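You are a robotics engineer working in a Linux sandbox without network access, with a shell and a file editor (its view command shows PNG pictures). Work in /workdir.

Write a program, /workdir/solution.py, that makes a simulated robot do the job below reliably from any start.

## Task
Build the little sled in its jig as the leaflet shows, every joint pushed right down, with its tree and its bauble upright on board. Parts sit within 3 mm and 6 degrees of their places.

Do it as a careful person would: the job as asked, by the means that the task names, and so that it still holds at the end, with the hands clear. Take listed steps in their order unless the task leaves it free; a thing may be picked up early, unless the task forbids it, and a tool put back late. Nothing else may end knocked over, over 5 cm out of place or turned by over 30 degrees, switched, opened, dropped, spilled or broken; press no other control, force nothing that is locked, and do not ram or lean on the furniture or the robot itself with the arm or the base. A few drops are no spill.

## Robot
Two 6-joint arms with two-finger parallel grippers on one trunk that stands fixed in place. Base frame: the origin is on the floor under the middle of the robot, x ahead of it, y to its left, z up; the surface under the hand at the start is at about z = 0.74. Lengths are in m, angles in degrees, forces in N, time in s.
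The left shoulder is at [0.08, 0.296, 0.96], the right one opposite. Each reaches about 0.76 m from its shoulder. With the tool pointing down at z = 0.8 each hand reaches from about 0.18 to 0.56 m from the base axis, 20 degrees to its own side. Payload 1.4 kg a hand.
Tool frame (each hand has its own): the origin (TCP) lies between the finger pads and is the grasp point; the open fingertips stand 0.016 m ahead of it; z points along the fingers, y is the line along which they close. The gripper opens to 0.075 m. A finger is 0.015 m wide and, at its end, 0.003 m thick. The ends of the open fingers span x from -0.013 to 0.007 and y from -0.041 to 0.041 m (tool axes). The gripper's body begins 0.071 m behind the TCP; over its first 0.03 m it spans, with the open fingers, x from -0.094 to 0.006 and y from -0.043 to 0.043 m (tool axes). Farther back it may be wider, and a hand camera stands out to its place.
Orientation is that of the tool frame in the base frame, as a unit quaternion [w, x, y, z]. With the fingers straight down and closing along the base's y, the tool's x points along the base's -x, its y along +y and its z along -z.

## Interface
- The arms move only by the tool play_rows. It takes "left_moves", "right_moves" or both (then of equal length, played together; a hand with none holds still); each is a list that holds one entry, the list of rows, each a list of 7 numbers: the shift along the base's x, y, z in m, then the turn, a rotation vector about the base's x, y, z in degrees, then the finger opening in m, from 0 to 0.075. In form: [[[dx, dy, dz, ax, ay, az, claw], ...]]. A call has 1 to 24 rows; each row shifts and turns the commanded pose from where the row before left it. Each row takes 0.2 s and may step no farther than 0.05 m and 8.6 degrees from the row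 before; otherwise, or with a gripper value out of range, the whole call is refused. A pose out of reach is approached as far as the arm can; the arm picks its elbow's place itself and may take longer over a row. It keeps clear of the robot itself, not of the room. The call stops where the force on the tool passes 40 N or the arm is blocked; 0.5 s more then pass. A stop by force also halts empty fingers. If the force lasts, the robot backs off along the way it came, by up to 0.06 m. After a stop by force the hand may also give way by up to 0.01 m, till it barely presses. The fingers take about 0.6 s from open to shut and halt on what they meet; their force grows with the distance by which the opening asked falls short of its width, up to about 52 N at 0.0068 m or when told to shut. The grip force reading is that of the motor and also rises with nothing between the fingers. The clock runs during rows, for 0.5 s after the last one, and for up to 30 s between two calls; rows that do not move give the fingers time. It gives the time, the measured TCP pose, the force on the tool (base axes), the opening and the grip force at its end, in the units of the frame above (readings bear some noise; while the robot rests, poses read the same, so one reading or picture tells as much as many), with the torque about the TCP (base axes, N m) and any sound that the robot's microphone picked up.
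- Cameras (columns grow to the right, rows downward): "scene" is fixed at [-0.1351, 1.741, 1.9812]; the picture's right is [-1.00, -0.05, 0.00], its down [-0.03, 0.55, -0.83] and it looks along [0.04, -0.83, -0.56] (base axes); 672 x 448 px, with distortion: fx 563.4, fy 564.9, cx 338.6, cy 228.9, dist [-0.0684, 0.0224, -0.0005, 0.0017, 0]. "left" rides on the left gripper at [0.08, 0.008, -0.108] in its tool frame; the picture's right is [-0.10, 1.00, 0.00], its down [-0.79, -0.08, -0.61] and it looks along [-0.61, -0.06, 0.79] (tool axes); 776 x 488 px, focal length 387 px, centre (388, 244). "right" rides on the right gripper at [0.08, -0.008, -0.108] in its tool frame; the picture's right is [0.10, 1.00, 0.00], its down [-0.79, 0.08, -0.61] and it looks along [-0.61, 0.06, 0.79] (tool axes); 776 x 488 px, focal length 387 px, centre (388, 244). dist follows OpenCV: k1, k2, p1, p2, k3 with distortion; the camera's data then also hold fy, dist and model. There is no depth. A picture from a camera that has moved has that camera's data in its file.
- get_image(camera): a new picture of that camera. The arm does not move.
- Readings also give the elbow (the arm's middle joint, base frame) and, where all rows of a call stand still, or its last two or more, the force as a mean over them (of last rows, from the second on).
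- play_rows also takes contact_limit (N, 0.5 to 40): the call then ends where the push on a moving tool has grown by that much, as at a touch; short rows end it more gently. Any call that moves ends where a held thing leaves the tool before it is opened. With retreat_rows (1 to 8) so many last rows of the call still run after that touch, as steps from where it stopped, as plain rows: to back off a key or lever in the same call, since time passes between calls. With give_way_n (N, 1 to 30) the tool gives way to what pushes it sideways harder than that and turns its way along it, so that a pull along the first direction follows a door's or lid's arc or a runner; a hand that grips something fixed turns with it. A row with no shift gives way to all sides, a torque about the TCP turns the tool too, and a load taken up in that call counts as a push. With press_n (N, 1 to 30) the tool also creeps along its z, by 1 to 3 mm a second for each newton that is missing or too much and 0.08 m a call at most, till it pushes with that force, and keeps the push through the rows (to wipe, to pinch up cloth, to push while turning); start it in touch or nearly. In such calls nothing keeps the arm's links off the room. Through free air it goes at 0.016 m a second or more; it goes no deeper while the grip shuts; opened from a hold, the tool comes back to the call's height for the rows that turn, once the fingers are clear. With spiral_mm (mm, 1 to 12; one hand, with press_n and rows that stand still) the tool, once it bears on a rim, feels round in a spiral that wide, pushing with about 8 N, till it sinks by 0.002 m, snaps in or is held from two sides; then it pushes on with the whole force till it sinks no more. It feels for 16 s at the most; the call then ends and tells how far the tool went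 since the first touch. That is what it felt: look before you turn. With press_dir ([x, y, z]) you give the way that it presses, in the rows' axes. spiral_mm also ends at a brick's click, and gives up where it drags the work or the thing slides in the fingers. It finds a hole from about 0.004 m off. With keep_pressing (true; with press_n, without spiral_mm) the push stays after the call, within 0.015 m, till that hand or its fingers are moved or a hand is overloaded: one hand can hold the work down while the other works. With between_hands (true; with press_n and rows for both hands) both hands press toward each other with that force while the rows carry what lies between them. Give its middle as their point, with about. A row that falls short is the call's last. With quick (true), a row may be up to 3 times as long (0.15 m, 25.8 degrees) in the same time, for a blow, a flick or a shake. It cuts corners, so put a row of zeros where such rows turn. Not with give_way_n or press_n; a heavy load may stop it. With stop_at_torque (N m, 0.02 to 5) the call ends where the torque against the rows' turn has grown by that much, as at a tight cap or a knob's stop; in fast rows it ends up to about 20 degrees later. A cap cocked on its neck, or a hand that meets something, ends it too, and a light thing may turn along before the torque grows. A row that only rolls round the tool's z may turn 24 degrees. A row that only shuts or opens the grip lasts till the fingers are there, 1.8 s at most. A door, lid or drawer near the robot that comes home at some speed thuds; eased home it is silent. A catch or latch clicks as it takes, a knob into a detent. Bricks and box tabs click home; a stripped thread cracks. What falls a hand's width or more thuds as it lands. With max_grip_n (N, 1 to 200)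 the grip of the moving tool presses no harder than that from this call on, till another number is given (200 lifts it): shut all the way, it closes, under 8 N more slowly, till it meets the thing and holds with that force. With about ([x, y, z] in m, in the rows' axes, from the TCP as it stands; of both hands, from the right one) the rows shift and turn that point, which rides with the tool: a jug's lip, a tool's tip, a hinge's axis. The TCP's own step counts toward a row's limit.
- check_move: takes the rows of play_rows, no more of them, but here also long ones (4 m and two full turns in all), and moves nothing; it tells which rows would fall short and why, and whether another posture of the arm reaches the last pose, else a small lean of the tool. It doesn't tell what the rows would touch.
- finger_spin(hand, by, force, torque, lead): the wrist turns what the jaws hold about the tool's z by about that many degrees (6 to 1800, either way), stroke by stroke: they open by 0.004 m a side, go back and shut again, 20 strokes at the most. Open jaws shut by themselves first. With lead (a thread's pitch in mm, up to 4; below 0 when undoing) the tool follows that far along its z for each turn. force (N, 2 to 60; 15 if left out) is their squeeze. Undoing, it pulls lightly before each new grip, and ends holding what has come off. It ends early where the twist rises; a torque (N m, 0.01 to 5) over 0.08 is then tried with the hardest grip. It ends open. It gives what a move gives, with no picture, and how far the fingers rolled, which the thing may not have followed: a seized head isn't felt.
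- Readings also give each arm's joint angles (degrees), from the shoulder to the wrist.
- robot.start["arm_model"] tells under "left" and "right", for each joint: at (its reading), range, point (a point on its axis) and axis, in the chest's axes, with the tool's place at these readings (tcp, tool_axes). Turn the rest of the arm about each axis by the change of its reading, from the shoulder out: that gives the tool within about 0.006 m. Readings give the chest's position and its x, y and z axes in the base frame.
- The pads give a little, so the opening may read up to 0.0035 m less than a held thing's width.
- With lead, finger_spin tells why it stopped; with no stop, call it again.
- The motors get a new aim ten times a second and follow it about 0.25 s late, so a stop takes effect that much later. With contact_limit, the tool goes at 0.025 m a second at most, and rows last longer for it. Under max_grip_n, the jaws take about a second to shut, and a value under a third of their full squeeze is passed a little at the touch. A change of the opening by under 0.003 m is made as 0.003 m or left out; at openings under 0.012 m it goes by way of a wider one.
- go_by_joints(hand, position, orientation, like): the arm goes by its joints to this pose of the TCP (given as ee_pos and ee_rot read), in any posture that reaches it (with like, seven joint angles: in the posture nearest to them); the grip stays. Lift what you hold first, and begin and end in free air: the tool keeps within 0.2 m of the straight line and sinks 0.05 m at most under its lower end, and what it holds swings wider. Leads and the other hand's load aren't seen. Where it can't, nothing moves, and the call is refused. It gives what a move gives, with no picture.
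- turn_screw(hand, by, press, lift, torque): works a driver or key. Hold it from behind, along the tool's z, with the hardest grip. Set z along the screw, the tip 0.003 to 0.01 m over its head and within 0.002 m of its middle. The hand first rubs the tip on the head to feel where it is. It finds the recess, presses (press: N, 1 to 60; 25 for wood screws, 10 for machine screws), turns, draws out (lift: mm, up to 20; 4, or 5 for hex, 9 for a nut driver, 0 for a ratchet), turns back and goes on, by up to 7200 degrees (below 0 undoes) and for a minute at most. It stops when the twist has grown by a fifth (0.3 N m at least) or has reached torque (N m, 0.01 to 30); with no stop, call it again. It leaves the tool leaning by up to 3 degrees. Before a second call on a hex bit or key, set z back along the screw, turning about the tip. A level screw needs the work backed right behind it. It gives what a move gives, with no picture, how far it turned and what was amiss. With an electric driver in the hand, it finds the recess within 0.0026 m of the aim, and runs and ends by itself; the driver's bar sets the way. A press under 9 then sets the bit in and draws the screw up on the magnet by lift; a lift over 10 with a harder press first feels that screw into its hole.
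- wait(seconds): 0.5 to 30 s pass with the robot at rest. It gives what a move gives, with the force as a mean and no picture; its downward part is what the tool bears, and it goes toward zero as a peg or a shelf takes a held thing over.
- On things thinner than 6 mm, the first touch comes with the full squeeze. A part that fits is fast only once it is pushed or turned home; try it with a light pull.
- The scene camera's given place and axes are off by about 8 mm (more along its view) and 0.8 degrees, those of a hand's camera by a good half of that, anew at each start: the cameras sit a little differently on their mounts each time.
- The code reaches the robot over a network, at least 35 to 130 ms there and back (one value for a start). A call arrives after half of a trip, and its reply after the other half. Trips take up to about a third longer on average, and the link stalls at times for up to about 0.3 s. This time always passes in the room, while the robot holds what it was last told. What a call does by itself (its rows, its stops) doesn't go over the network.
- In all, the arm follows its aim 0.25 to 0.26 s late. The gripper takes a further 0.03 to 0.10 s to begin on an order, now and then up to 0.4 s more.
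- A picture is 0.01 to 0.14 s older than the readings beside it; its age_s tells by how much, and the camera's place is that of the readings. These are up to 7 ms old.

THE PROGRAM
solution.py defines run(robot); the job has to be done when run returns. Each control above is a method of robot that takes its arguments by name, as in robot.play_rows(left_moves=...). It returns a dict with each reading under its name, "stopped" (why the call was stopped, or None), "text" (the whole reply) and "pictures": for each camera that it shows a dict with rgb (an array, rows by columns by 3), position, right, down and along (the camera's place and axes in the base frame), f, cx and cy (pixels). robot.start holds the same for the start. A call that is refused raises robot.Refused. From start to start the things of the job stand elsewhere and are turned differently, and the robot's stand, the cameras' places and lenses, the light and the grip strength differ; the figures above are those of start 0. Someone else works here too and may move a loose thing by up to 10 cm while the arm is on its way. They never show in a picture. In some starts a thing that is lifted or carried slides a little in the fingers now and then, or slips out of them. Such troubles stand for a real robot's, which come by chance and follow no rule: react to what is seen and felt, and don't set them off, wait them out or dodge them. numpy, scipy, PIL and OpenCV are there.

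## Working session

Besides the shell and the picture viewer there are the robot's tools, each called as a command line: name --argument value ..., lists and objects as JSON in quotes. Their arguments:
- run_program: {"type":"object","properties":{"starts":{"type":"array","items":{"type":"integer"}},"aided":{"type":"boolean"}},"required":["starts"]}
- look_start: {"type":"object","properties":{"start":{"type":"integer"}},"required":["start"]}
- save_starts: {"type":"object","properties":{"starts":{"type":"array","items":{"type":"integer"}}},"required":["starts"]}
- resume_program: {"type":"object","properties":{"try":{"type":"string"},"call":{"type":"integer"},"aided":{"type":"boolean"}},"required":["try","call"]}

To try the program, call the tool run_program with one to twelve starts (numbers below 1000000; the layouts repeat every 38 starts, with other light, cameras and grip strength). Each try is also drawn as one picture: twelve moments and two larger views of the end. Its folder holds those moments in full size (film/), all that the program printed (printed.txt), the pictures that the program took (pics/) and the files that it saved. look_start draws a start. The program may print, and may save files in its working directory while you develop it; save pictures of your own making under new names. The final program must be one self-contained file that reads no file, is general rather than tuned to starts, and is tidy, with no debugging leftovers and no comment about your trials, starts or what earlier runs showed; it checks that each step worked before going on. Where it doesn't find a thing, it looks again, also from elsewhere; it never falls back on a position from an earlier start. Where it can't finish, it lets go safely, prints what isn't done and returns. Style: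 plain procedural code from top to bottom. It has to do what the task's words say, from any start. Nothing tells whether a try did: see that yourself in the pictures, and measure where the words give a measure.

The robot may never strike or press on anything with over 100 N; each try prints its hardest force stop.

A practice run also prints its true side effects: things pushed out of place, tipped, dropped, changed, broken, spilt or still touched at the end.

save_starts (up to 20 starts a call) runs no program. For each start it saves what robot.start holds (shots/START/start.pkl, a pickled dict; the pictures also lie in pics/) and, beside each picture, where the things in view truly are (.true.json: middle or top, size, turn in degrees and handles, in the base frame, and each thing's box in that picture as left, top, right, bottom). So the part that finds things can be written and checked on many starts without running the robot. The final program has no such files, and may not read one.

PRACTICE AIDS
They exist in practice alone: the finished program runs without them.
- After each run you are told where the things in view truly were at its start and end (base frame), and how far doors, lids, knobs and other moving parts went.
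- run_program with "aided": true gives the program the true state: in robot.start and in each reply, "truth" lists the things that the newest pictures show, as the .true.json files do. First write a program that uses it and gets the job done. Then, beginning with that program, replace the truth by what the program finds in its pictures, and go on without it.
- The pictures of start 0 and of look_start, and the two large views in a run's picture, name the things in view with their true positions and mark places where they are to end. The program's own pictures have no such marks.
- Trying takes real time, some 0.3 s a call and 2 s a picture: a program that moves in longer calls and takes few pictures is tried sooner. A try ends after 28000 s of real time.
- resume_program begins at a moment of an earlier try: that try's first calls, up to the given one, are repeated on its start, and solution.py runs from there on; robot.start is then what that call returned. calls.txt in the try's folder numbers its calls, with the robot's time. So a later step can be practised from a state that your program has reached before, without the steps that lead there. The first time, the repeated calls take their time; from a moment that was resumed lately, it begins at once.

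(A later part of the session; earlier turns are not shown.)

run_program --starts '[150,114,124,123,153,158]' --aided true

```text
start 150: the program ran to its end; ended at 1082 s after 1101 calls; force stops 0; side effects: none; picture: runs/054_start150/film.png
truly, at the start (base frame, m): sled runner middle [0.466, 0.295, 0.778], turned -89.0 degrees; sled runner middle [0.468, 0.25, 0.778], turned -89.0 degrees; cross bearer middle [0.355, 0.463, 0.756], turned -142.0 degrees; cross bearer middle [0.669, 0.176, 0.756], turned -105.0 degrees; backrest middle [0.54, 0.378, 0.784], turned -89.0 degrees; narrow slat middle [0.405, -0.051, 0.756], turned -81.0 degrees; narrow slat middle [0.424, -0.169, 0.756], turned -81.0 degrees; wide slat middle [0.415, -0.11, 0.756], turned -81.0 degrees; tow bar middle [0.698, -0.116, 0.748], turned -128.0 degrees; small bauble middle [0.479, 0.012, 0.772], turned -6.0 degrees; mini yarn tree middle [0.557, -0.102, 0.777], turned -115.0 degrees; green mailer left front ear middle [0.355, -0.413, 0.741], turned to -0.0 degrees (shut 90.0, open 0.0); green mailer front wall middle [0.353, -0.53, 0.741], turned to -0.0 degrees (shut 90.0, open 0.0); green mailer left outer wall middle [0.425, -0.395, 0.741], turned to -0.0 degrees (shut 90.0, open 0.0); green mailer left wall top middle [0.425, -0.36, 0.741], turned to -0.0 degrees (shut 90.0, open 0.0); green mailer left inner wall middle [0.425, -0.326, 0.741], turned to -0.0 degrees (shut 90.0, open 0.0)
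truly, at the end (base frame, m): sled runner middle [0.507, 0.17, 0.782], turned -90.0 degrees; sled runner middle [0.507, 0.09, 0.782], turned -90.0 degrees; cross bearer middle [0.467, 0.13, 0.794], turned 90.0 degrees; cross bearer middle [0.572, 0.13, 0.794], turned -90.0 degrees; backrest middle [0.608, 0.13, 0.818], turned -90.0 degrees; narrow slat middle [0.52, 0.088, 0.803], turned -90.0 degrees; narrow slat middle [0.52, 0.172, 0.804], turned -90.0 degrees; wide slat middle [0.52, 0.13, 0.803], turned -90.0 degrees; tow bar middle [0.404, 0.13, 0.804], turned -90.0 degrees; small bauble middle [0.54, 0.13, 0.835], turned 24.0 degrees; mini yarn tree middle [0.492, 0.13, 0.834], turned -131.0 degrees; green mailer left front ear middle [0.355, -0.413, 0.741], turned to -0.0 degrees (shut 90.0, open 0.0); green mailer front wall middle [0.353, -0.53, 0.741], turned to -0.0 degrees (shut 90.0, open 0.0); green mailer left outer wall middle [0.425, -0.395, 0.741], turned to -0.0 degrees (shut 90.0, open 0.0); green mailer left wall top middle [0.425, -0.36, 0.741], turned to -0.0 degrees (shut 90.0, open 0.0); green mailer left inner wall middle [0.425, -0.326, 0.741], turned to -0.0 degrees (shut 90.0, open 0.0)
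truly, parts that move: green mailer left front ear turns from 90 (shut) to 0 (open) degrees: -0 at the start, -0 to -0 on the way, -0 at the end; green mailer front wall turns from 90 (shut) to 0 (open) degrees: -0 at the start, -0 to -0 on the way, -0 at the end; green mailer left outer wall turns from 90 (shut) to 0 (open) degrees: -0 at the start, -0 to -0 on the way, -0 at the end; green mailer left wall top turns from 90 (shut) to 0 (open) degrees: -0 at the start, -0 to -0 on the way, -0 at the end; green mailer left inner wall turns from 90 (shut) to 0 (open) degrees: -0 at the start, -0 to -0 on the way, -0 at the end; green mailer left back ear turns from 90 (shut) to 0 (open) degrees: 0 at the start, 0 to 0 on the way, 0 at the end; green mailer left lid wing turns from 90 (shut) to 0 (open) degrees: 0 at the start, 0 to 0 on the way, 0 at the end

start 114: the program ran to its end; ended at 1087 s after 980 calls; force stops 0; side effects: none; picture: runs/054_start114/film.png
truly, at the start (base frame, m): sled runner middle [0.454, 0.29, 0.778], turned -87.0 degrees; sled runner middle [0.457, 0.245, 0.778], turned -87.0 degrees; cross bearer middle [0.328, 0.129, 0.756], turned -152.0 degrees; cross bearer middle [0.649, 0.284, 0.756], turned 66.0 degrees; backrest middle [0.524, 0.376, 0.784], turned -87.0 degrees; narrow slat middle [0.444, -0.049, 0.756], turned -96.0 degrees; narrow slat middle [0.431, -0.169, 0.756], turned -96.0 degrees; wide slat middle [0.438, -0.109, 0.756], turned -96.0 degrees; tow bar middle [0.672, -0.061, 0.748], turned -69.0 degrees; small bauble middle [0.634, -0.077, 0.772], turned 40.0 degrees; mini yarn tree middle [0.567, -0.213, 0.75], turned 5.0 degrees; green mailer left front ear middle [0.355, -0.413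, 0.741], turned to -0.0 degrees (shut 90.0, open 0.0); green mailer front wall middle [0.353, -0.53, 0.741], turned to -0.0 degrees (shut 90.0, open 0.0); green mailer left outer wall middle [0.425, -0.395, 0.741], turned to -0.0 degrees (shut 90.0, open 0.0); green mailer left wall top middle [0.425, -0.36, 0.741], turned to -0.0 degrees (shut 90.0, open 0.0); green mailer middle [0.425, -0.53, 0.741], turned -90.0 degrees
truly, at the end (base frame, m): sled runner middle [0.506, 0.17, 0.782], turned -90.0 degrees; sled runner middle [0.507, 0.091, 0.782], turned -90.0 degrees; cross bearer middle [0.467, 0.131, 0.794], turned 90.0 degrees; cross bearer middle [0.572, 0.13, 0.795], turned -90.0 degrees; backrest middle [0.608, 0.131, 0.818], turned -90.0 degrees; narrow slat middle [0.52, 0.088, 0.804], turned -90.0 degrees; narrow slat middle [0.519, 0.172, 0.804], turned -90.0 degrees; wide slat middle [0.52, 0.131, 0.804], turned -90.0 degrees; tow bar middle [0.404, 0.129, 0.804], turned -90.0 degrees; small bauble middle [0.539, 0.131, 0.836], turned 32.0 degrees; mini yarn tree middle [0.491, 0.13, 0.834], turned 91.0 degrees; green mailer left front ear middle [0.355, -0.413, 0.741], turned to -0.0 degrees (shut 90.0, open 0.0); green mailer front wall middle [0.353, -0.53, 0.741], turned to -0.0 degrees (shut 90.0, open 0.0); green mailer left outer wall middle [0.425, -0.395, 0.741], turned to -0.0 degrees (shut 90.0, open 0.0); green mailer left wall top middle [0.425, -0.36, 0.741], turned to -0.0 degrees (shut 90.0, open 0.0); green mailer left inner wall middle [0.425, -0.326, 0.741], turned to -0.0 degrees (shut 90.0, open 0.0)
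truly, parts that move: green mailer left front ear turns from 90 (shut) to 0 (open) degrees: -0 at the start, -0 to -0 on the way, -0 at the end; green mailer front wall turns from 90 (shut) to 0 (open) degrees: -0 at the start, -0 to -0 on the way, -0 at the end; green mailer left outer wall turns from 90 (shut) to 0 (open) degrees: -0 at the start, -0 to -0 on the way, -0 at the end; green mailer left wall top turns from 90 (shut) to 0 (open) degrees: -0 at the start, -0 to -0 on the way, -0 at the end; green mailer left inner wall turns from 90 (shut) to 0 (open) degrees: -0 at the start, -0 to -0 on the way, -0 at the end; green mailer left back ear turns from 90 (shut) to 0 (open) degrees: 0 at the start, 0 to 0 on the way, 0 at the end; green mailer left lid wing turns from 90 (shut) to 0 (open) degrees: 0 at the start, 0 to 0 on the way, 0 at the end

start 124: the program ran to its end; ended at 1060 s after 973 calls; force stops 0; side effects: none; picture: runs/054_start124/film.png
truly, at the start (base frame, m): sled runner middle [0.416, 0.232, 0.778], turned -97.0 degrees; sled runner middle [0.411, 0.188, 0.778], turned -97.0 degrees; cross bearer middle [0.283, 0.325, 0.744], turned 94.0 degrees; cross bearer middle [0.421, 0.314, 0.76], turned -97.0 degrees; backrest middle [0.5, 0.305, 0.784], turned -97.0 degrees; narrow slat middle [0.332, -0.077, 0.756], turned -61.0 degrees; narrow slat middle [0.391, -0.182, 0.756], turned -61.0 degrees; wide slat middle [0.361, -0.129, 0.756], turned -61.0 degrees; tow bar middle [0.429, -0.3, 0.748], turned -177.0 degrees; small bauble middle [0.624, -0.009, 0.772], turned 28.0 degrees; mini yarn tree middle [0.614, -0.102, 0.777], turned 29.0 degrees; green mailer left front ear middle [0.305, -0.463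, 0.741], turned to -0.0 degrees (shut 90.0, open 0.0); slotted rack middle [0.431, 0.271, 0.745], turned -97.0 degrees; green mailer left outer wall middle [0.375, -0.445, 0.741], turned to -0.0 degrees (shut 90.0, open 0.0); green mailer left wall top middle [0.375, -0.41, 0.741], turned to -0.0 degrees (shut 90.0, open 0.0); green mailer left inner wall middle [0.375, -0.376, 0.741], turned to -0.0 degrees (shut 90.0, open 0.0)
truly, at the end (base frame, m): sled runner middle [0.457, 0.12, 0.782], turned -90.0 degrees; sled runner middle [0.457, 0.04, 0.782], turned -90.0 degrees; cross bearer middle [0.418, 0.08, 0.794], turned 90.0 degrees; cross bearer middle [0.523, 0.08, 0.794], turned 90.0 degrees; backrest middle [0.56, 0.08, 0.818], turned -90.0 degrees; narrow slat middle [0.47, 0.038, 0.804], turned -90.0 degrees; narrow slat middle [0.47, 0.122, 0.804], turned -90.0 degrees; wide slat middle [0.47, 0.08, 0.803], turned -90.0 degrees; tow bar middle [0.355, 0.08, 0.804], turned -90.0 degrees; small bauble middle [0.49, 0.08, 0.835], turned 11.0 degrees; mini yarn tree middle [0.443, 0.081, 0.834], turned 18.0 degrees; green mailer left front ear middle [0.305, -0.463, 0.741], turned to -0.0 degrees (shut 90.0, open 0.0); green mailer left wall top middle [0.375, -0.41, 0.741], turned to -0.0 degrees (shut 90.0, open 0.0); green mailer left outer wall middle [0.375, -0.445, 0.741], turned to -0.0 degrees (shut 90.0, open 0.0); green mailer left inner wall middle [0.375, -0.376, 0.741], turned to -0.0 degrees (shut 90.0, open 0.0); clear dome middle [0.387, 0.58, 0.777], turned -90.0 degrees
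truly, parts that move: green mailer left front ear turns from 90 (shut) to 0 (open) degrees: -0 at the start, -0 to -0 on the way, -0 at the end; green mailer left outer wall turns from 90 (shut) to 0 (open) degrees: -0 at the start, -0 to -0 on the way, -0 at the end; green mailer left wall top turns from 90 (shut) to 0 (open) degrees: -0 at the start, -0 to -0 on the way, -0 at the end; green mailer left inner wall turns from 90 (shut) to 0 (open) degrees: -0 at the start, -0 to -0 on the way, -0 at the end; green mailer front wall turns from 90 (shut) to 0 (open) degrees: -0 at the start, -0 to -0 on the way, -0 at the end; green mailer left back ear turns from 90 (shut) to 0 (open) degrees: 0 at the start, 0 to 0 on the way, 0 at the end; green mailer left lid wing turns from 90 (shut) to 0 (open) degrees: 0 at the start, 0 to 0 on the way, 0 at the end

start 123: the program ran to its end; ended at 959 s after 874 calls; force stops 0; side effects: none; picture: runs/054_start123/film.png
truly, at the start (base frame, m): sled runner middle [0.408, 0.253, 0.778], turned -94.0 degrees; sled runner middle [0.405, 0.208, 0.778], turned -94.0 degrees; cross bearer middle [0.293, 0.106, 0.756], turned 84.0 degrees; cross bearer middle [0.465, 0.166, 0.756], turned -178.0 degrees; backrest middle [0.488, 0.331, 0.784], turned -94.0 degrees; narrow slat middle [0.359, -0.034, 0.756], turned -86.0 degrees; narrow slat middle [0.369, -0.154, 0.756], turned -86.0 degrees; wide slat middle [0.364, -0.094, 0.756], turned -86.0 degrees; tow bar middle [0.532, -0.008, 0.748], turned -8.0 degrees; small bauble middle [0.574, -0.261, 0.758], turned -132.0 degrees; mini yarn tree middle [0.433, -0.272, 0.777], turned 157.0 degrees; clear dome middle [0.387, 0.58, 0.777], turned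 -90.0 degrees; green mailer left front ear middle [0.305, -0.463, 0.741], turned to -0.0 degrees (shut 90.0, open 0.0); green mailer left outer wall middle [0.375, -0.445, 0.741], turned to -0.0 degrees (shut 90.0, open 0.0); green mailer left wall top middle [0.375, -0.41, 0.741], turned to -0.0 degrees (shut 90.0, open 0.0); green mailer left inner wall middle [0.375, -0.376, 0.741], turned to -0.0 degrees (shut 90.0, open 0.0)
truly, at the end (base frame, m): sled runner middle [0.457, 0.12, 0.782], turned -90.0 degrees; sled runner middle [0.457, 0.04, 0.782], turned -90.0 degrees; cross bearer middle [0.522, 0.08, 0.794], turned 90.0 degrees; cross bearer middle [0.417, 0.08, 0.794], turned 90.0 degrees; backrest middle [0.559, 0.08, 0.818], turned -90.0 degrees; narrow slat middle [0.47, 0.038, 0.804], turned -90.0 degrees; narrow slat middle [0.47, 0.122, 0.803], turned -90.0 degrees; wide slat middle [0.47, 0.08, 0.803], turned -90.0 degrees; tow bar middle [0.355, 0.08, 0.804], turned 90.0 degrees; small bauble middle [0.489, 0.081, 0.835], turned -168.0 degrees; mini yarn tree middle [0.442, 0.081, 0.834], turned -130.0 degrees; green mailer left front ear middle [0.305, -0.463, 0.741], turned to -0.0 degrees (shut 90.0, open 0.0); green mailer left wall top middle [0.375, -0.41, 0.741], turned to -0.0 degrees (shut 90.0, open 0.0); green mailer left outer wall middle [0.375, -0.445, 0.741], turned to -0.0 degrees (shut 90.0, open 0.0); green mailer left inner wall middle [0.375, -0.376, 0.741], turned to -0.0 degrees (shut 90.0, open 0.0); clear dome middle [0.387, 0.58, 0.777], turned -90.0 degrees
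truly, parts that move: green mailer left front ear turns from 90 (shut) to 0 (open) degrees: -0 at the start, -0 to -0 on the way, -0 at the end; green mailer left outer wall turns from 90 (shut) to 0 (open) degrees: -0 at the start, -0 to -0 on the way, -0 at the end; green mailer left wall top turns from 90 (shut) to 0 (open) degrees: -0 at the start, -0 to -0 on the way, -0 at the end; green mailer left inner wall turns from 90 (shut) to 0 (open) degrees: -0 at the start, -0 to -0 on the way, -0 at the end; green mailer front wall turns from 90 (shut) to 0 (open) degrees: -0 at the start, -0 to -0 on the way, -0 at the end; green mailer left back ear turns from 90 (shut) to 0 (open) degrees: 0 at the start, 0 to 0 on the way, 0 at the end; green mailer left lid wing turns from 90 (shut) to 0 (open) degrees: 0 at the start, 0 to 0 on the way, 0 at the end

start 153: the program ran to its end; ended at 857 s after 787 calls; force stops 0; side effects: none; picture: runs/054_start153/film.png
truly, at the start (base frame, m): sled runner middle [0.353, 0.245, 0.778], turned -85.0 degrees; sled runner middle [0.357, 0.201, 0.778], turned -85.0 degrees; cross bearer middle [0.539, 0.221, 0.756], turned -65.0 degrees; cross bearer middle [0.23, 0.1, 0.756], turned 26.0 degrees; backrest middle [0.421, 0.334, 0.784], turned -85.0 degrees; narrow slat middle [0.31, -0.069, 0.756], turned -76.0 degrees; narrow slat middle [0.339, -0.185, 0.756], turned -76.0 degrees; wide slat middle [0.325, -0.127, 0.756], turned -76.0 degrees; tow bar middle [0.575, -0.181, 0.748], turned -63.0 degrees; small bauble middle [0.587, -0.064, 0.772], turned 120.0 degrees; mini yarn tree middle [0.476, -0.264, 0.75], turned 160.0 degrees; slat rest middle [0.325, -0.127, 0.746], turned -76.0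 degrees; slotted rack middle [0.36, 0.286, 0.745], turned -85.0 degrees; ornament rack middle [0.477, -0.136, 0.748], turned -91.0 degrees; green mailer left inner wall middle [0.325, -0.376, 0.741], turned to -0.0 degrees (shut 90.0, open 0.0); clear dome middle [0.337, 0.58, 0.777], turned -90.0 degrees
truly, at the end (base frame, m): sled runner middle [0.407, 0.12, 0.782], turned -90.0 degrees; sled runner middle [0.406, 0.04, 0.782], turned -90.0 degrees; cross bearer middle [0.472, 0.08, 0.795], turned -90.0 degrees; cross bearer middle [0.367, 0.08, 0.794], turned -90.0 degrees; backrest middle [0.509, 0.08, 0.819], turned -90.0 degrees; narrow slat middle [0.419, 0.038, 0.803], turned -90.0 degrees; narrow slat middle [0.419, 0.122, 0.804], turned -90.0 degrees; wide slat middle [0.419, 0.08, 0.803], turned -90.0 degrees; tow bar middle [0.304, 0.081, 0.805], turned -90.0 degrees; small bauble middle [0.439, 0.079, 0.836], turned 120.0 degrees; mini yarn tree middle [0.39, 0.08, 0.834], turned -14.0 degrees; green mailer left wall top middle [0.325, -0.41, 0.741], turned to -0.0 degrees (shut 90.0, open 0.0); green mailer left outer wall middle [0.325, -0.445, 0.741], turned to -0.0 degrees (shut 90.0, open 0.0); green mailer left inner wall middle [0.325, -0.376, 0.741], turned to -0.0 degrees (shut 90.0, open 0.0); green mailer left front ear middle [0.255, -0.463, 0.741], turned to -0.0 degrees (shut 90.0, open 0.0); green mailer left back ear middle [0.395, -0.463, 0.741], turned to 0.0 degrees (shut 90.0, open 0.0)
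truly, parts that move: green mailer left inner wall turns from 90 (shut) to 0 (open) degrees: -0 at the start, -0 to -0 on the way, -0 at the end; green mailer left front ear turns from 90 (shut) to 0 (open) degrees: -0 at the start, -0 to -0 on the way, -0 at the end; green mailer front wall turns from 90 (shut) to 0 (open) degrees: -0 at the start, -0 to -0 on the way, -0 at the end; green mailer left wall top turns from 90 (shut) to 0 (open) degrees: -0 at the start, -0 to -0 on the way, -0 at the end; green mailer left outer wall turns from 90 (shut) to 0 (open) degrees: -0 at the start, -0 to -0 on the way, -0 at the end; green mailer left back ear turns from 90 (shut) to 0 (open) degrees: 0 at the start, 0 to 0 on the way, 0 at the end; green mailer left lid wing turns from 90 (shut) to 0 (open) degrees: 0 at the start, 0 to 0 on the way, 0 at the end

start 158: the program ran to its end; ended at 927 s after 855 calls; force stops 0; side effects: none; picture: runs/054_start158/film.png
truly, at the start (base frame, m): sled runner middle [0.355, 0.224, 0.778], turned -90.0 degrees; sled runner middle [0.355, 0.179, 0.778], turned -90.0 degrees; cross bearer middle [0.295, 0.065, 0.756], turned 144.0 degrees; cross bearer middle [0.35, 0.306, 0.76], turned -90.0 degrees; backrest middle [0.43, 0.307, 0.784], turned -90.0 degrees; narrow slat middle [0.337, -0.101, 0.756], turned -74.0 degrees; narrow slat middle [0.371, -0.217, 0.756], turned -74.0 degrees; wide slat middle [0.354, -0.159, 0.756], turned -74.0 degrees; tow bar middle [0.602, -0.213, 0.748], turned 82.0 degrees; small bauble middle [0.495, -0.079, 0.784], turned -88.0 degrees; mini yarn tree middle [0.581, -0.115, 0.777], turned -55.0 degrees; slat rest middle [0.354, -0.159, 0.746], turned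 -74.0 degrees; slotted rack middle [0.365, 0.265, 0.745], turned -90.0 degrees; ornament rack middle [0.497, -0.117, 0.748], turned -88.0 degrees; green mailer left inner wall middle [0.375, -0.376, 0.741], turned to -0.0 degrees (shut 90.0, open 0.0); green mailer left wall top middle [0.375, -0.41, 0.741], turned to -0.0 degrees (shut 90.0, open 0.0)
truly, at the end (base frame, m): sled runner middle [0.457, 0.12, 0.782], turned -90.0 degrees; sled runner middle [0.457, 0.04, 0.782], turned -90.0 degrees; cross bearer middle [0.522, 0.08, 0.795], turned 90.0 degrees; cross bearer middle [0.417, 0.08, 0.794], turned 90.0 degrees; backrest middle [0.56, 0.08, 0.818], turned -90.0 degrees; narrow slat middle [0.47, 0.038, 0.804], turned -90.0 degrees; narrow slat middle [0.47, 0.122, 0.803], turned -90.0 degrees; wide slat middle [0.47, 0.08, 0.803], turned -90.0 degrees; tow bar middle [0.355, 0.08, 0.804], turned 90.0 degrees; small bauble middle [0.49, 0.081, 0.836], turned -47.0 degrees; mini yarn tree middle [0.441, 0.08, 0.834], turned -25.0 degrees; green mailer left front ear middle [0.305, -0.463, 0.741], turned to -0.0 degrees (shut 90.0, open 0.0); green mailer left wall top middle [0.375, -0.41, 0.741], turned to -0.0 degrees (shut 90.0, open 0.0); green mailer left outer wall middle [0.375, -0.445, 0.741], turned to -0.0 degrees (shut 90.0, open 0.0); green mailer left inner wall middle [0.375, -0.376, 0.741], turned to -0.0 degrees (shut 90.0, open 0.0); green mailer left back ear middle [0.445, -0.463, 0.741], turned to 0.0 degrees (shut 90.0, open 0.0)
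truly, parts that move: green mailer left inner wall turns from 90 (shut) to 0 (open) degrees: -0 at the start, -0 to -0 on the way, -0 at the end; green mailer left wall top turns from 90 (shut) to 0 (open) degrees: -0 at the start, -0 to -0 on the way, -0 at the end; green mailer left front ear turns from 90 (shut) to 0 (open) degrees: -0 at the start, -0 to -0 on the way, -0 at the end; green mailer left outer wall turns from 90 (shut) to 0 (open) degrees: -0 at the start, -0 to -0 on the way, -0 at the end; green mailer left back ear turns from 90 (shut) to 0 (open) degrees: 0 at the start, 0 to 0 on the way, 0 at the end; green mailer left lid wing turns from 90 (shut) to 0 (open) degrees: 0 at the start, 0 to 0 on the way, 0 at the end
```

```bash
cd /workdir; for s in 150 114 124 123 153 158; do echo "== $s"; grep -h "TROUBLE\|FAULT\|FIN\|again\|SEARCH\|poke \(left\|right\)" runs/054_start$s/notes.txt | cut -c1-110; grep " true " runs/054_start$s/notes.txt | tail -1;  grep " sled " runs/054_start$s/notes.txt | tail -1; done; cat dev/t82.py | head -20
```

```text
== 150
570 backrest poke left 35 2.53 0
662 backrest poke left 35 2.49 25
729 backrest poke left 35 2.51 18.1
786 FAULT [] ['narrow slat 2']
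792 FAULT [] ['wide slat', 'narrow slat 2', 'narrow slat 1']
792 wide slat again ('left', '2.2')
1009 FAULT [] ['narrow slat 2']
1017 FAULT [] ['narrow slat 2', 'narrow slat 1']
1017 narrow slat 2 again ('left', '3.0')
1101 FIN [] 2200
1099 true rr(-0.1 0.0 0.4|0) rr(-0.1 -0.0 0.4|1) br(-0.5 0.0 0.0|2) br(-0.5 0.0 0.0|0) bt(-1.5 0.0 -0.0|2) nt(0.0 -0.0 0.0|0) nt(0.0 -0.0 1.0|1) wt(0.0 0.0 0.0|0) tr(-0.5 0.0 0.0|1) be(0.0 0.0 -0.5|1) te(-0.0 0.0 1.5|0)
1099 sled r2(-0.1 -0.0 -0.0 -0.9 -0.0 0.0|0.9) r1(-0.5 0.1 -0.1 -0.2 0.0 -0.0|0.8) b1(-0.2 0.1 -0.3 -0.2 0.2 0.2|0.8) b2(-0.3 0.5 0.1 -0.1 0.7 0.4|0.7) n1(-0.2 0.1 0.7 -0.4 -0.8 -0.2|0.9) bt(0.1 0.1 -0.4 0.0 -1.9 -0.3|0.9) wt(0.1 0.4 -0.1 0.1 0.1 -0.0|0.9) tr(-0.0 0.5 -0.7 -0.1 -0.4 0.3|0.9) te(0.3 0.2 0.7 0.3 -0.2 -0.0|0.8) n2(0.3 0.4 0.1 0.5 -0.0 -0.3|0.9) be(0.6 0.2 0.0 0.5 -1.3 0.0|0.4)
== 114
98 TROUBLE dropped
104 SEARCH [3.4 2.0 -43.6 0.2 -1.6 -0.2]
568 backrest poke left 35 2.46 0
618 backrest poke left 35 2.44 13
890 FAULT [] ['narrow slat 1', 'narrow slat 2']
898 FAULT [] ['narrow slat 1', 'narrow slat 2']
898 narrow slat 1 again ('left', '3.1')
980 FIN [] 2059
978 true rr(-1.1 0.0 0.4|0) rr(-0.1 1.0 0.4|2) br(-0.5 1.0 0.0|2) br(-0.5 0.0 1.0|1) bt(-1.5 1.0 -0.0|1) nt(0.0 -0.0 1.0|0) nt(-1.0 -0.0 1.0|1) wt(0.0 1.0 1.0|0) tr(-0.5 -1.0 0.0|7) be(-1.0 1.0 0.5|3) te(-1.0 0.0 1.5|1)
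978 sled r2(-0.3 -0.1 -0.1 -1.3 -0.0 0.0|0.9) r1(-0.4 0.1 -0.3 -0.6 -0.1 -0.0|0.9) b1(-0.5 0.5 0.2 0.2 -0.1 -0.1|0.9) b2(-0.5 0.6 -0.0 -0.4 0.7 0.1|0.8) wt(-0.2 0.7 0.2 0.0 -0.2 0.1|0.9) n2(-0.3 0.5 0.3 -0.4 -0.5 0.0|0.9) bt(-0.3 0.5 -0.4 -0.1 -0.7 -0.1|0.9) tr(-0.5 -0.4 -0.7 -0.1 -0.2 0.2|0.8) te(-0.8 0.5 1.2 0.3 -0.3 -0.0|0.8) n1(-0.1 0.5 0.3 0.3 0.1 -0.1|0.9) be(-0.0 0.8 0.1 0.1 -2.1 -0.0|0.3)
== 124
377 FAULT [] ['bearer 1']
383 FAULT [] ['bearer 1']
383 bearer 1 again ('left', '1.7')
923 FAULT [] ['bauble']
973 FIN [] 1903
971 true rr(-0.1 -0.0 0.4|0) rr(-0.1 0.0 0.4|1) br(0.5 0.0 0.0|2) br(0.5 0.0 0.0|0) bt(0.5 0.0 -0.0|0) nt(-0.0 0.0 1.0|0) nt(-0.0 -0.0 1.0|1) wt(-0.0 0.0 0.0|0) tr(0.5 0.0 0.0|1) be(-0.0 0.0 -0.5|2) te(1.0 1.0 1.5|0)
971 sled r2(0.2 -0.0 -0.1 -0.7 -0.1 0.1|0.9) r1(0.2 0.1 0.0 -0.1 -0.1 -0.0|0.9) b2(0.2 0.3 -0.1 -0.1 0.7 -0.0|0.8) b1(0.1 0.3 -0.2 -0.1 0.1 -0.0|0.8) wt(0.4 0.3 -0.2 -0.2 0.0 0.2|0.9) n2(0.1 0.3 0.5 0.3 -0.5 0.0|0.9) n1(0.3 0.3 0.4 -0.7 -0.5 0.1|0.9) bt(0.2 0.3 -0.4 -0.1 -0.1 0.1|0.9) tr(0.2 -0.2 -0.9 -0.3 0.0 -0.3|1.0) te(0.7 0.5 0.7 0.1 -0.1 -0.0|0.7) be(1.2 0.1 0.0 0.8 -0.9 -0.0|0.3)
== 123
224 TROUBLE missed
255 SEARCH [128.0 -175.7 -3.8 0.8 0.4 -83.9]
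795 TROUBLE badly held
874 FIN [] 1808
871 true rr(-0.1 -0.0 0.4|0) rr(-0.1 0.0 0.4|1) br(-0.5 0.0 0.0|2) br(-0.5 0.0 0.0|0) bt(-0.5 0.0 -0.0|1) nt(-0.0 0.0 1.0|1) nt(-0.0 -0.0 0.0|0) wt(-0.0 0.0 0.0|0) tr(0.5 0.0 0.0|1) be(-1.0 1.0 -0.5|3) te(-0.0 1.0 1.5|0)
871 sled r2(0.1 -0.0 -0.2 -0.8 0.0 0.0|0.9) r1(-0.0 0.1 -0.2 0.3 -0.0 0.0|0.9) b1(-0.2 0.1 -0.1 -0.0 -0.4 -0.1|0.8) b2(0.1 0.3 -0.1 -0.1 -0.2 0.1|0.8) wt(-0.1 0.3 -0.1 -0.1 -0.0 -0.1|1.0) n2(-0.2 0.4 1.0 -0.1 0.8 -0.2|0.9) n1(-0.0 0.2 0.2 -0.2 0.4 0.1|0.9) bt(0.1 -0.0 -0.4 0.1 -1.2 0.0|0.9) tr(0.1 0.2 -0.5 -0.5 0.1 0.1|0.9) te(-0.1 0.6 0.7 -0.1 -0.1 -0.0|0.8) be(0.1 0.1 0.2 -0.3 -3.8 -0.0|0.3)
== 153
787 FIN [] 1752
785 true rr(-0.1 -0.0 0.4|0) rr(-1.1 0.0 0.4|1) br(-0.5 0.0 1.0|3) br(-0.5 0.0 0.0|1) bt(-0.5 0.0 1.0|1) nt(-1.0 0.0 0.0|0) nt(-1.0 -0.0 1.0|1) wt(-1.0 0.0 0.0|1) tr(-0.5 1.0 1.0|1) be(-1.0 -1.0 0.5|5) te(-2.0 0.0 1.5|1)
785 sled r2(-0.7 0.1 -0.1 -0.6 -0.1 0.1|0.9) r1(-0.7 0.0 -0.3 0.1 -0.0 0.0|0.9) b1(-0.6 0.1 0.1 0.2 -0.6 -0.2|0.8) b2(-0.8 0.3 -0.2 0.1 -0.4 0.1|0.8) wt(-1.2 0.1 0.1 0.1 -0.5 -0.2|0.9) n2(-1.1 0.3 -0.2 0.5 -0.3 -0.2|0.9) n1(-1.1 -0.1 0.4 -0.1 -0.5 0.1|0.9) bt(-0.8 0.3 0.1 0.5 0.1 -0.3|0.9) tr(-0.4 0.5 -0.4 -1.0 -0.1 0.0|0.9) te(-1.3 0.1 0.7 0.9 -0.8 0.0|0.7) be(-1.0 -0.0 0.2 2.9 1.5 0.0|0.3)
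== 158
291 FAULT [] ['bearer 2']
297 FAULT [] ['bearer 2']
297 bearer 2 again ('left', '2.0')
795 FAULT [] ['bauble']
855 FIN [] 1733
852 true rr(-0.1 -0.0 0.4|0) rr(-0.1 0.0 0.4|1) br(-0.5 0.0 1.0|3) br(-0.5 0.0 0.0|0) bt(0.5 0.0 -0.0|0) nt(-0.0 0.0 1.0|1) nt(-0.0 -0.0 0.0|0) wt(-0.0 0.0 0.0|1) tr(0.5 0.0 0.0|1) be(-0.0 1.0 0.5|2) te(-1.0 0.0 1.5|1)
852 sled r2(0.2 -0.1 -0.1 -0.6 0.1 0.0|0.9) r1(0.1 -0.0 0.0 0.1 -0.1 -0.0|0.9) b1(0.1 0.3 -0.0 0.0 -0.2 0.1|0.8) b2(0.0 0.5 0.1 -0.3 -0.6 0.2|0.8) wt(-0.1 0.3 0.2 -0.1 -0.3 0.2|1.0) n1(-0.2 0.3 0.4 0.1 -0.5 0.0|0.9) n2(-0.1 0.2 0.2 -0.2 0.1 0.1|0.9) bt(0.2 0.2 -0.4 -0.1 0.3 0.0|0.9) tr(0.3 -0.1 -0.5 -0.0 0.2 0.5|0.9) te(-0.3 0.2 0.8 0.2 -0.2 -0.0|0.7) be(-0.8 0.8 0.2 1.1 2.7 0.0|0.3)
import sys,glob,re
# after each part: signed rolls of runners, bearers, deck, backrest (mine) and true heights / y
for d in sorted(sum((glob.glob('/workdir/runs/%03d_*'%int(r)) for r in sys.argv[1:]),[])):
    try: L=[l.rstrip() for l in open(d+'/notes.txt')]
    except OSError: continue
    out=[];seen=set()
    for i,l in enumerate(L):
        w=l.split()
        if len(w)>1 and w[1]=='sled':
            P=re.findall(r'(\w\w)\((.*?)\|',l); n=len(P)
            if n in seen or n not in(3,4,5,8,11): continue
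            seen.add(n)
            v={k:[float(x) for x in s.split()] for k,s in P}
            rs=[v[k][3] for k,_ in P[:2]]
            t=L[i+1] if i+1<len(L) and ' true ' in L[i+1] else ''
            T=re.findall(r'(\w\w)\((\S+) (\S+) (\S+)\|(\w+)\)',t)
            out.append('%d: r%+.0f%+.0f '%(n,*rs)+' '.join('%s%+.0f/%s'%(k[1],float(z),a) for k,x,y,z,a in T if k in('br','bt')))
    print(d[-12:].ljust(13),' | '.join(out))
```

View /workdir/runs/054_start150/film.png

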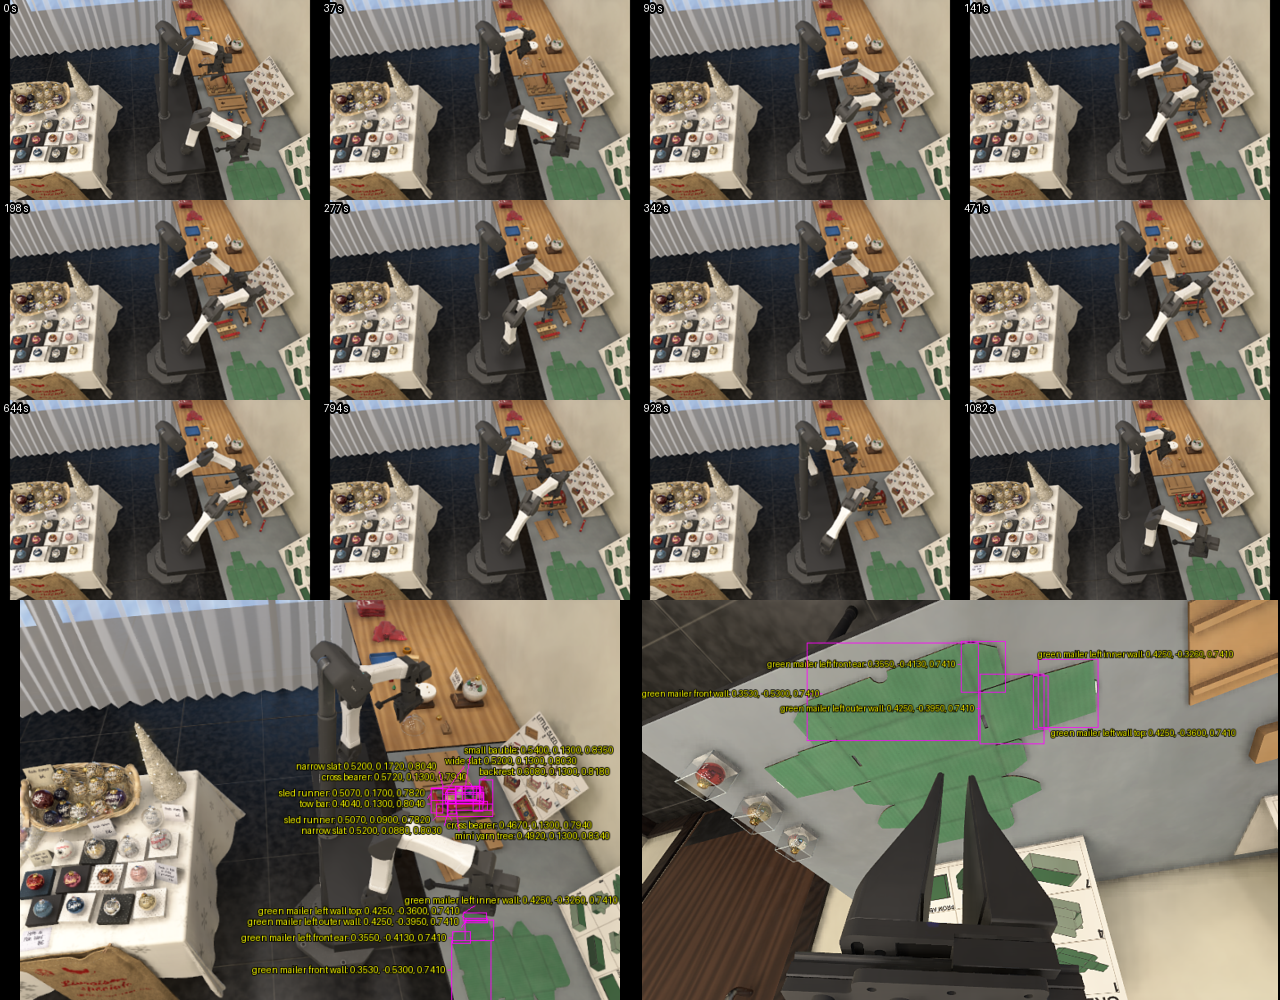

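```bash
cd /workdir && python3 dev/n.py 54 114 640 905 150 | cut -c1-150 | grep -v "pick\|width"; echo; python3 dev/n.py 54 123 205 262 150; python3 dev/n.py 54 123 775 812 150
```

```text
642 poke [0.6 -0.3 2.5] [0.2 1.7 4.3] [1.2 -7.6 0.1] [0.1 1.9 0.5] [-0.1 2.4 1.3] [0.0 1.8 0.2] 0.90 [0.4 12.0 1.4]
645 poke [1.3 -0.6 4.0] [0.4 1.7 4.1] [1.5 -6.6 0.1] [0.2 1.8 0.4] [0.1 2.2 1.2] [0.1 1.8 0.2] 0.91 [0.5 11.9 1.3]
648 poke [1.9 -0.9 5.8] [0.5 1.2 3.5] [2.4 -2.1 0.0] [0.3 1.3 0.3] [0.2 1.7 0.6] [0.2 1.8 -0.0] 0.92 [0.6 11.2 1.6]
651 poke [1.7 -1.0 5.8] [0.5 1.2 3.2] [2.6 2.3 0.0] [0.3 1.2 0.4] [0.4 1.6 0.7] [0.2 1.8 -0.0] 0.93 [1.0 10.0 1.8]
654 poke [0.9 -1.2 7.8] [0.4 1.0 3.1] [2.7 2.5 0.1] [0.3 1.2 0.4] [0.3 1.6 0.7] [0.2 1.8 -0.0] 0.93 [1.1 10.0 1.6]
657 poke [0.1 -1.3 10.1] [0.3 1.1 2.9] [2.6 2.5 0.0] [0.3 1.2 0.4] [0.3 1.6 0.8] [0.2 1.8 -0.0] 0.93 [1.1 9.9 1.5]
660 poke [-0.7 -1.5 12.7] [0.2 1.2 2.6] [2.5 1.5 -0.1] [0.3 1.4 0.4] [0.3 1.8 0.9] [0.1 1.9 -0.1] 0.93 [1.2 9.9 1.4]
663 poke [-1.0 -1.8 15.7] [0.2 1.3 0.8] [1.9 -0.7 -0.2] [0.2 1.5 0.3] [0.2 1.9 1.0] [0.2 1.9 -0.1] 0.92 [1.3 10.0 1.2]
666 poke [-0.7 -2.1 15.7] [0.3 1.3 0.1] [1.2 -1.1 -0.2] [0.2 1.5 0.3] [0.1 1.9 1.0] [0.1 1.5 0.2] 0.91 [1.2 9.8 1.2]
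669 poke [-0.3 -2.5 19.1] [0.2 1.3 -0.5] [0.2 -1.4 -0.2] [0.1 1.4 0.3] [0.1 1.9 0.9] [0.2 1.4 0.2] 0.91 [1.3 9.8 0.9]
672 poke [0.3 -2.8 23.0] [0.2 1.2 -0.7] [0.2 -0.8 -0.2] [0.1 1.3 0.3] [-0.0 1.8 0.8] [0.0 1.3 0.2] 0.91 [1.1 9.8 0.9]
675 poke [0.5 -3.1 26.0] [0.1 1.1 -0.8] [0.2 0.2 -0.2] [0.0 1.1 0.3] [0.1 1.6 0.5] [0.1 1.2 0.3] 0.92 [1.2 9.8 0.9]
678 poke [0.2 -3.3 26.0] [0.0 1.1 -0.8] [0.3 0.2 -0.2] [0.0 1.0 0.3] [0.0 1.4 0.4] [0.1 1.1 0.3] 0.91 [1.2 9.9 0.9]
681 poke [0.1 -3.5 26.0] [-0.1 1.0 -0.8] [0.3 0.3 -0.2] [-0.1 0.9 0.4] [-0.1 1.3 0.3] [0.1 1.0 0.3] 0.91 [1.2 9.9 0.9]
684 poke [-0.1 -3.5 26.0] [-0.1 0.9 -0.8] [0.2 0.2 -0.2] [-0.1 0.8 0.3] [-0.2 1.1 0.1] [-0.1 0.9 0.4] 0.91 [1.3 9.8 0.8]
691 sled r2(-0.4 0.0 0.0 -1.7 -0.1 0.0|0.9) r1(-0.8 0.1 0.1 -0.8 0.0 -0.0|0.8) b1(-0.1 1.4 0.1 0.2 -0.1 -0.1|0.8) b2(-0.5 0.5 0.2 -0.2 0.1 0.1|0.7) wt
691 true rr(-0.1 0.0 0.4|1) rr(-0.1 1.0 0.4|2) br(-0.5 1.0 0.0|2) br(-0.5 1.0 1.0|1) bt(-0.5 1.0 -0.0|1) nt(0.0 1.0 1.0|0) nt(-1.0 -0.0 1.0|1) wt(-1.0
691 tow bar plan ('right', False, '22.8', '12') [-186.7 -27.9 27.2 15.7 -43.1 37.9]
710 held tow bar 0.76 [2.0 -0.0 -4.5 0.5 4.8 0.3]
713 over tow bar 0.79 miss [0.9 -1.4 -0.0 0.2 0.0 -0.2]
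717 down [1.7 1.9 1.2 0.4 -0.4 -0.1] 4
723 tow bar plan ('left', True, '1.9', '13') [-115.5 0.0 74.0 0.0 -0.0 -90.0]
741 held tow bar 0.73 [0.4 0.1 -0.7 0.0 -2.0 -0.0]
745 over tow bar 0.73 miss [-0.1 -0.1 -1.2 -0.7 -0.1 -0.0]
751 down [0.1 -0.3 10.8 -0.2 -0.3 -0.0] 6
753 feel [0.0 0.0 1.5] [0.1 0.9 10.4] [-0.3 -0.3 0.1] [-0.0 0.5 -0.0] [-0.4 0.2 0.2] [-0.1 0.9 -0.3] 0.76
755 drive [0.0 0.0 0.0] 1 [-0.1 2.3 10.4] [-0.4 -0.3 0.3] [-0.1 0.4 0.0] [-0.3 0.1 0.3] [-0.1 0.9 -0.3] 0.75
758 drive [0.5 -0.8 -2.0] 1 [0.1 0.8 9.1] [-0.5 0.3 0.2] [0.1 0.0 0.1] [-0.3 -0.4 0.2] [-0.1 0.9 -0.3] 0.74
761 drive [0.5 -0.8 -2.0] 1 [0.2 0.5 8.1] [-0.5 0.4 0.2] [0.1 0.2 0.2] [-0.2 -0.4 0.1] [-0.1 0.9 -0.3] 0.76
764 drive [0.5 -0.8 -2.0] 1 [0.2 0.4 8.0] [-0.6 0.3 0.2] [0.2 0.1 0.2] [-0.2 -0.4 0.1] [-0.1 0.9 -0.3] 0.75
767 drive [1.6 -1.4 -3.5] 1 [0.4 -1.1 4.6] [-0.6 0.6 0.1] [0.3 -0.3 -0.0] [0.0 -0.5 0.1] [-0.1 0.9 -0.3] 0.76
770 drive [1.6 -1.0 -3.5] 1 [0.5 -1.4 2.3] [-0.7 0.4 0.1] [0.4 -0.1 -0.1] [0.1 -0.4 0.1] [-0.1 0.9 -0.3] 0.75
773 drive [1.6 -0.5 -3.5] 1 [0.5 -1.2 0.7] [-0.7 0.3 0.0] [0.3 0.3 0.4] [0.1 -0.3 0.1] [-0.1 0.9 -0.3] 0.75
776 drive [1.6 -0.1 -3.5] 1 [0.5 -1.1 -0.7] [-0.5 -0.0 -0.0] [0.3 0.2 0.2] [0.1 -0.2 0.1] [-0.1 0.9 -0.3] 0.72
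779 drive [4.9 0.7 -7.5] 1 [0.6 -1.0 -0.7] [-0.6 0.0 -0.1] [0.5 0.2 0.1] [0.2 -0.1 0.1] [-0.1 0.9 -0.3] 0.72
787 sled r2(0.3 0.1 -0.0 -1.1 0.0 0.0|0.9) r1(0.6 0.0 -0.1 -0.7 -0.2 -0.0|0.8) b1(0.1 0.7 0.2 0.2 -0.1 -0.1|0.7) b2(0.1 0.5 -0.1 -0.2 0.9 0.1|0.8) wt(
787 true rr(-0.1 0.0 0.4|0) rr(-0.1 1.0 0.4|1) br(-0.5 0.0 0.0|2) br(-0.5 0.0 1.0|2) bt(-0.5 0.0 -0.0|1) nt(0.0 -0.0 1.0|0) nt(0.0 -0.0 1.0|1) wt(0.0 
787 tree plan ('right', True, '8.3', '28') [-39.9 -4.3 88.9 11.3 -64.3 17.8]
806 held tree 0.56 [0.4 0.1 -1.9 0.0 1.8 -0.2]
810 over tree 0.60 miss [0.8 -0.8 -0.2 -0.1 0.3 -0.2]
813 over tree 0.65 miss [1.0 0.2 -0.1 0.3 -0.8 -0.5]
815 over tree 0.63 miss [1.2 0.0 -0.1 0.5 -1.2 -0.3]
819 over tree 0.62 miss [0.7 -0.9 -0.8 -0.4 0.2 -0.2]
824 down [0.0 0.4 9.5 0.2 0.2 -0.0] 5
826 feel [0.0 0.0 1.5] [-0.2 0.6 8.9] [0.1 -0.0 0.1] [0.5 -0.2 0.4] [0.8 0.2 -0.5] [-0.7 -0.1 -0.2] 0.64
828 drive [0.0 0.0 0.0] 1 [-0.0 1.0 9.0] [0.0 -0.1 -0.2] [0.6 -0.3 0.3] [0.7 0.3 -0.5] [-0.6 -0.1 -0.2] 0.66
831 drive [0.1 -0.2 -2.0] 1 [-0.2 0.5 9.2] [-0.1 -0.3 -0.2] [0.6 -0.3 0.4] [0.8 0.1 -0.5] [-0.2 -0.4 -0.4] 0.60
834 drive [0.1 -0.5 -3.5] 1 [0.2 0.2 9.1] [0.2 -0.7 -0.3] [0.7 -0.4 0.3] [0.8 0.1 -0.5] [-0.1 -0.4 -0.6] 0.48
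837 drive [-0.1 -0.9 -5.2] 1 [0.3 0.3 9.5] [-0.0 -0.3 -0.2] [0.7 -0.5 0.1] [0.7 0.2 -0.4] [-0.2 -0.6 -0.7] 0.52
840 drive [-0.4 -1.4 -7.1] 1 [0.0 0.7 8.6] [0.3 0.1 -0.2] [0.8 -0.5 0.1] [0.6 0.5 -0.2] [-0.1 -0.7 -0.7] 0.54
843 drive [0.1 -1.4 -7.1] 1 [-0.0 0.6 8.2] [-0.2 -0.2 -0.2] [0.7 -0.4 0.3] [0.5 0.5 -0.2] [-0.2 -0.5 -0.7] 0.54
846 drive [0.4 -1.9 -9.3] 1 [-0.0 0.0 6.4] [-0.5 0.1 0.1] [0.6 -0.4 0.3] [0.7 0.3 -0.6] [-0.4 0.0 -0.2] 0.57
849 drive [0.4 -1.9 -9.3] 1 [-0.0 0.1 4.9] [-0.7 0.5 0.1] [0.5 -0.4 0.3] [0.6 0.3 -0.5] [-0.4 -0.8 -1.1] 0.60
852 drive [0.5 -1.9 -9.3] 1 [-0.3 -0.1 3.0] [-0.6 0.4 0.0] [0.5 -0.5 0.3] [0.8 -0.0 -0.7] [-0.2 -1.2 -1.3] 0.64
855 drive [0.6 -1.8 -9.3] 1 [-0.2 -0.1 2.0] [-0.6 0.3 0.1] [0.5 -0.5 0.3] [0.8 -0.1 -0.6] [-0.2 -1.1 -0.9] 0.69
858 drive [0.6 -1.7 -9.3] 1 [-0.2 0.6 1.3] [-0.3 0.4 0.0] [0.5 -0.5 0.3] [0.6 0.3 -0.2] [-0.3 -0.4 -0.3] 0.68
861 drive [0.8 -2.4 -11.8] 1 [-0.4 1.1 1.4] [0.6 -0.0 -0.1] [0.5 -0.6 0.4] [0.7 0.2 -0.4] [-0.3 -0.6 -0.6] 0.64
864 drive [1.2 -2.9 -14.6] 1 [-0.7 1.8 1.4] [0.8 -0.2 0.1] [0.5 -0.8 0.7] [0.6 0.3 -0.6] [-0.2 -0.5 -0.6] 0.66
867 drive [1.9 -3.6 -17.9] 1 [-0.2 0.8 0.3] [1.1 -1.1 -0.3] [0.6 -0.9 0.6] [0.5 0.3 -0.6] [-0.0 -0.1 -0.2] 0.60
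870 drive [1.7 -4.0 -20.0] 1 [-0.4 1.5 1.0] [1.1 -0.4 -0.1] [0.7 -0.9 0.5] [0.5 0.3 -0.6] [-0.1 0.1 -0.1] 0.63
873 drive [1.7 -4.0 -20.0] 1 [-0.2 1.6 1.1] [0.8 -0.5 -0.1] [0.7 -0.8 0.5] [0.6 0.4 -0.6] [-0.1 0.1 -0.1] 0.64
876 drive [1.5 -4.0 -20.0] 1 [-0.5 1.6 1.1] [0.8 -0.5 -0.1] [0.7 -0.8 0.5] [0.5 0.4 -0.6] [-0.1 0.2 0.0] 0.63
879 drive [1.8 -4.0 -20.0] 1 [-0.5 1.7 1.1] [0.8 -0.4 -0.0] [0.7 -0.8 0.5] [0.5 0.4 -0.6] [-0.1 0.2 0.1] 0.65
882 drive [1.9 -4.0 -20.0] 1 [-0.4 1.3 0.8] [1.2 -0.3 -0.2] [0.8 -0.9 0.5] [0.5 0.4 -0.6] [-0.1 0.0 -0.1] 0.63
890 sled r2(-0.7 -0.0 -0.1 -0.7 0.0 0.0|0.8) r1(-0.3 0.0 -0.4 0.5 -0.1 -0.0|0.9) b1(-0.4 -0.6 0.0 0.6 -0.1 -0.5|0.7) b2(-0.1 -0.6 -0.7 -0.5 -0.1 -0.0|
890 true rr(-1.1 0.0 0.4|0) rr(-1.1 -0.0 0.4|1) br(-0.5 0.0 0.0|0) br(-1.5 0.0 1.0|1) bt(-1.5 0.0 -0.0|1) nt(-1.0 -0.0 2.0|2) nt(-1.0 -0.0 2.0|2) wt(-
890 FAULT [] ['narrow slat 1', 'narrow slat 2']
898 sled r2(-0.7 -0.1 -0.3 -0.9 0.0 0.1|0.9) r1(-0.7 0.1 -0.5 -0.3 -0.1 -0.0|0.9) b1(-0.9 0.2 0.3 0.3 -0.3 -0.1|0.8) b2(-0.7 0.2 -0.3 -0.2 -0.1 0.1|0.
898 true rr(-1.1 0.0 0.4|0) rr(-1.1 -0.0 0.4|1) br(-0.5 0.0 0.0|0) br(-1.5 0.0 1.0|1) bt(-1.5 0.0 -0.0|1) nt(-1.0 -0.0 2.0|2) nt(-1.0 -0.0 2.0|2) wt(-
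898 FAULT [] ['narrow slat 1', 'narrow slat 2']
898 narrow slat 1 again ('left', '3.1')

209 sled r2(-1.1 0.4 -0.6 -0.2 0.2 -0.0|0.9) r1(-0.8 0.3 -0.5 -0.1 0.2 0.0|0.9) b1(-0.9 0.6 -0.1 -0.1 0.6 -0.3|0.8)
209 true rr(-0.1 -0.0 0.4|0) rr(-0.1 0.0 0.4|0) br(-0.5 0.0 0.0|0)
209 bearer 2 plan ('left', True, '2.1', '8') [-52.5 0.0 63.0 -0.0 -0.0 -90.0]
213 pick bearer 2 0.79 [1.3 -2.4 0.2 -0.9 -0.4 0.4] [0.3 -0.1 46.8 0.8 -0.2 -0.6]
215 pick bearer 2 0.80 [1.5 -1.3 0.3 -0.9 -1.0 0.3] [-1.1 -1.8 19.2 0.6 0.7 -0.1]
219 pick bearer 2 0.80 [1.2 -1.2 0.4 -1.0 -1.8 0.4] [-0.5 -0.2 -0.5 0.1 0.8 -0.1]
220 width 0 42.3 [-0.4 -0.6 -0.8 0.2 0.9 -0.3]
224 TROUBLE missed
255 guess bearer 2 1.04
255 SEARCH [128.0 -175.7 -3.8 0.8 0.4 -83.9]
255 bearer 2 plan ('left', True, '2.4', '8') [-52.5 2.6 62.7 -11.8 -11.8 -89.4]
258 pick bearer 2 0.62 [-0.3 -0.0 0.3 -0.3 0.0 0.1] [1.8 0.7 49.8 0.2 -0.0 -0.3]
260 pick bearer 2 0.71 [-0.2 -0.1 0.3 -0.2 -0.1 -0.0] [0.3 0.9 18.4 -0.1 -0.2 0.2]
777 guess bauble 2.1
777 cap [101.0 -333.7 22.2 98.4 12.4 1.1]
777 bauble plan ('right', True, '9.3', '45') [21.7 -9.5 88.6 64.3 -54.0 83.8]
780 pick bauble 0.85 [-1.6 -0.3 -0.1 0.0 0.0 0.0] [-7.4 3.3 48.3 -0.4 -0.2 0.3]
782 pick bauble 0.89 [-1.7 -0.5 -0.1 0.0 0.0 -0.0] [-3.9 -0.0 18.1 0.2 0.2 -0.1]
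785 pick bauble 0.85 [-1.8 -0.5 -0.1 0.0 0.0 -0.0] [0.8 -0.7 2.2 0.1 -0.4 -0.1]
788 width 0.0441 13 [-0.1 -0.1 -0.4 0.3 -0.1 -0.1]
795 held bauble 0.86 [-2.4 -0.1 0.2 0.5 21.1 -1.1]
795 TROUBLE badly held
800 held bauble 0.75 [0.2 -0.0 1.0 0.0 -0.1 0.0]
805 over bauble 0.70 miss [-0.2 0.2 -0.1 -0.2 -0.1 0.0]
809 down [0.1 0.3 0.9 0.5 -0.3 -0.0] 4
```

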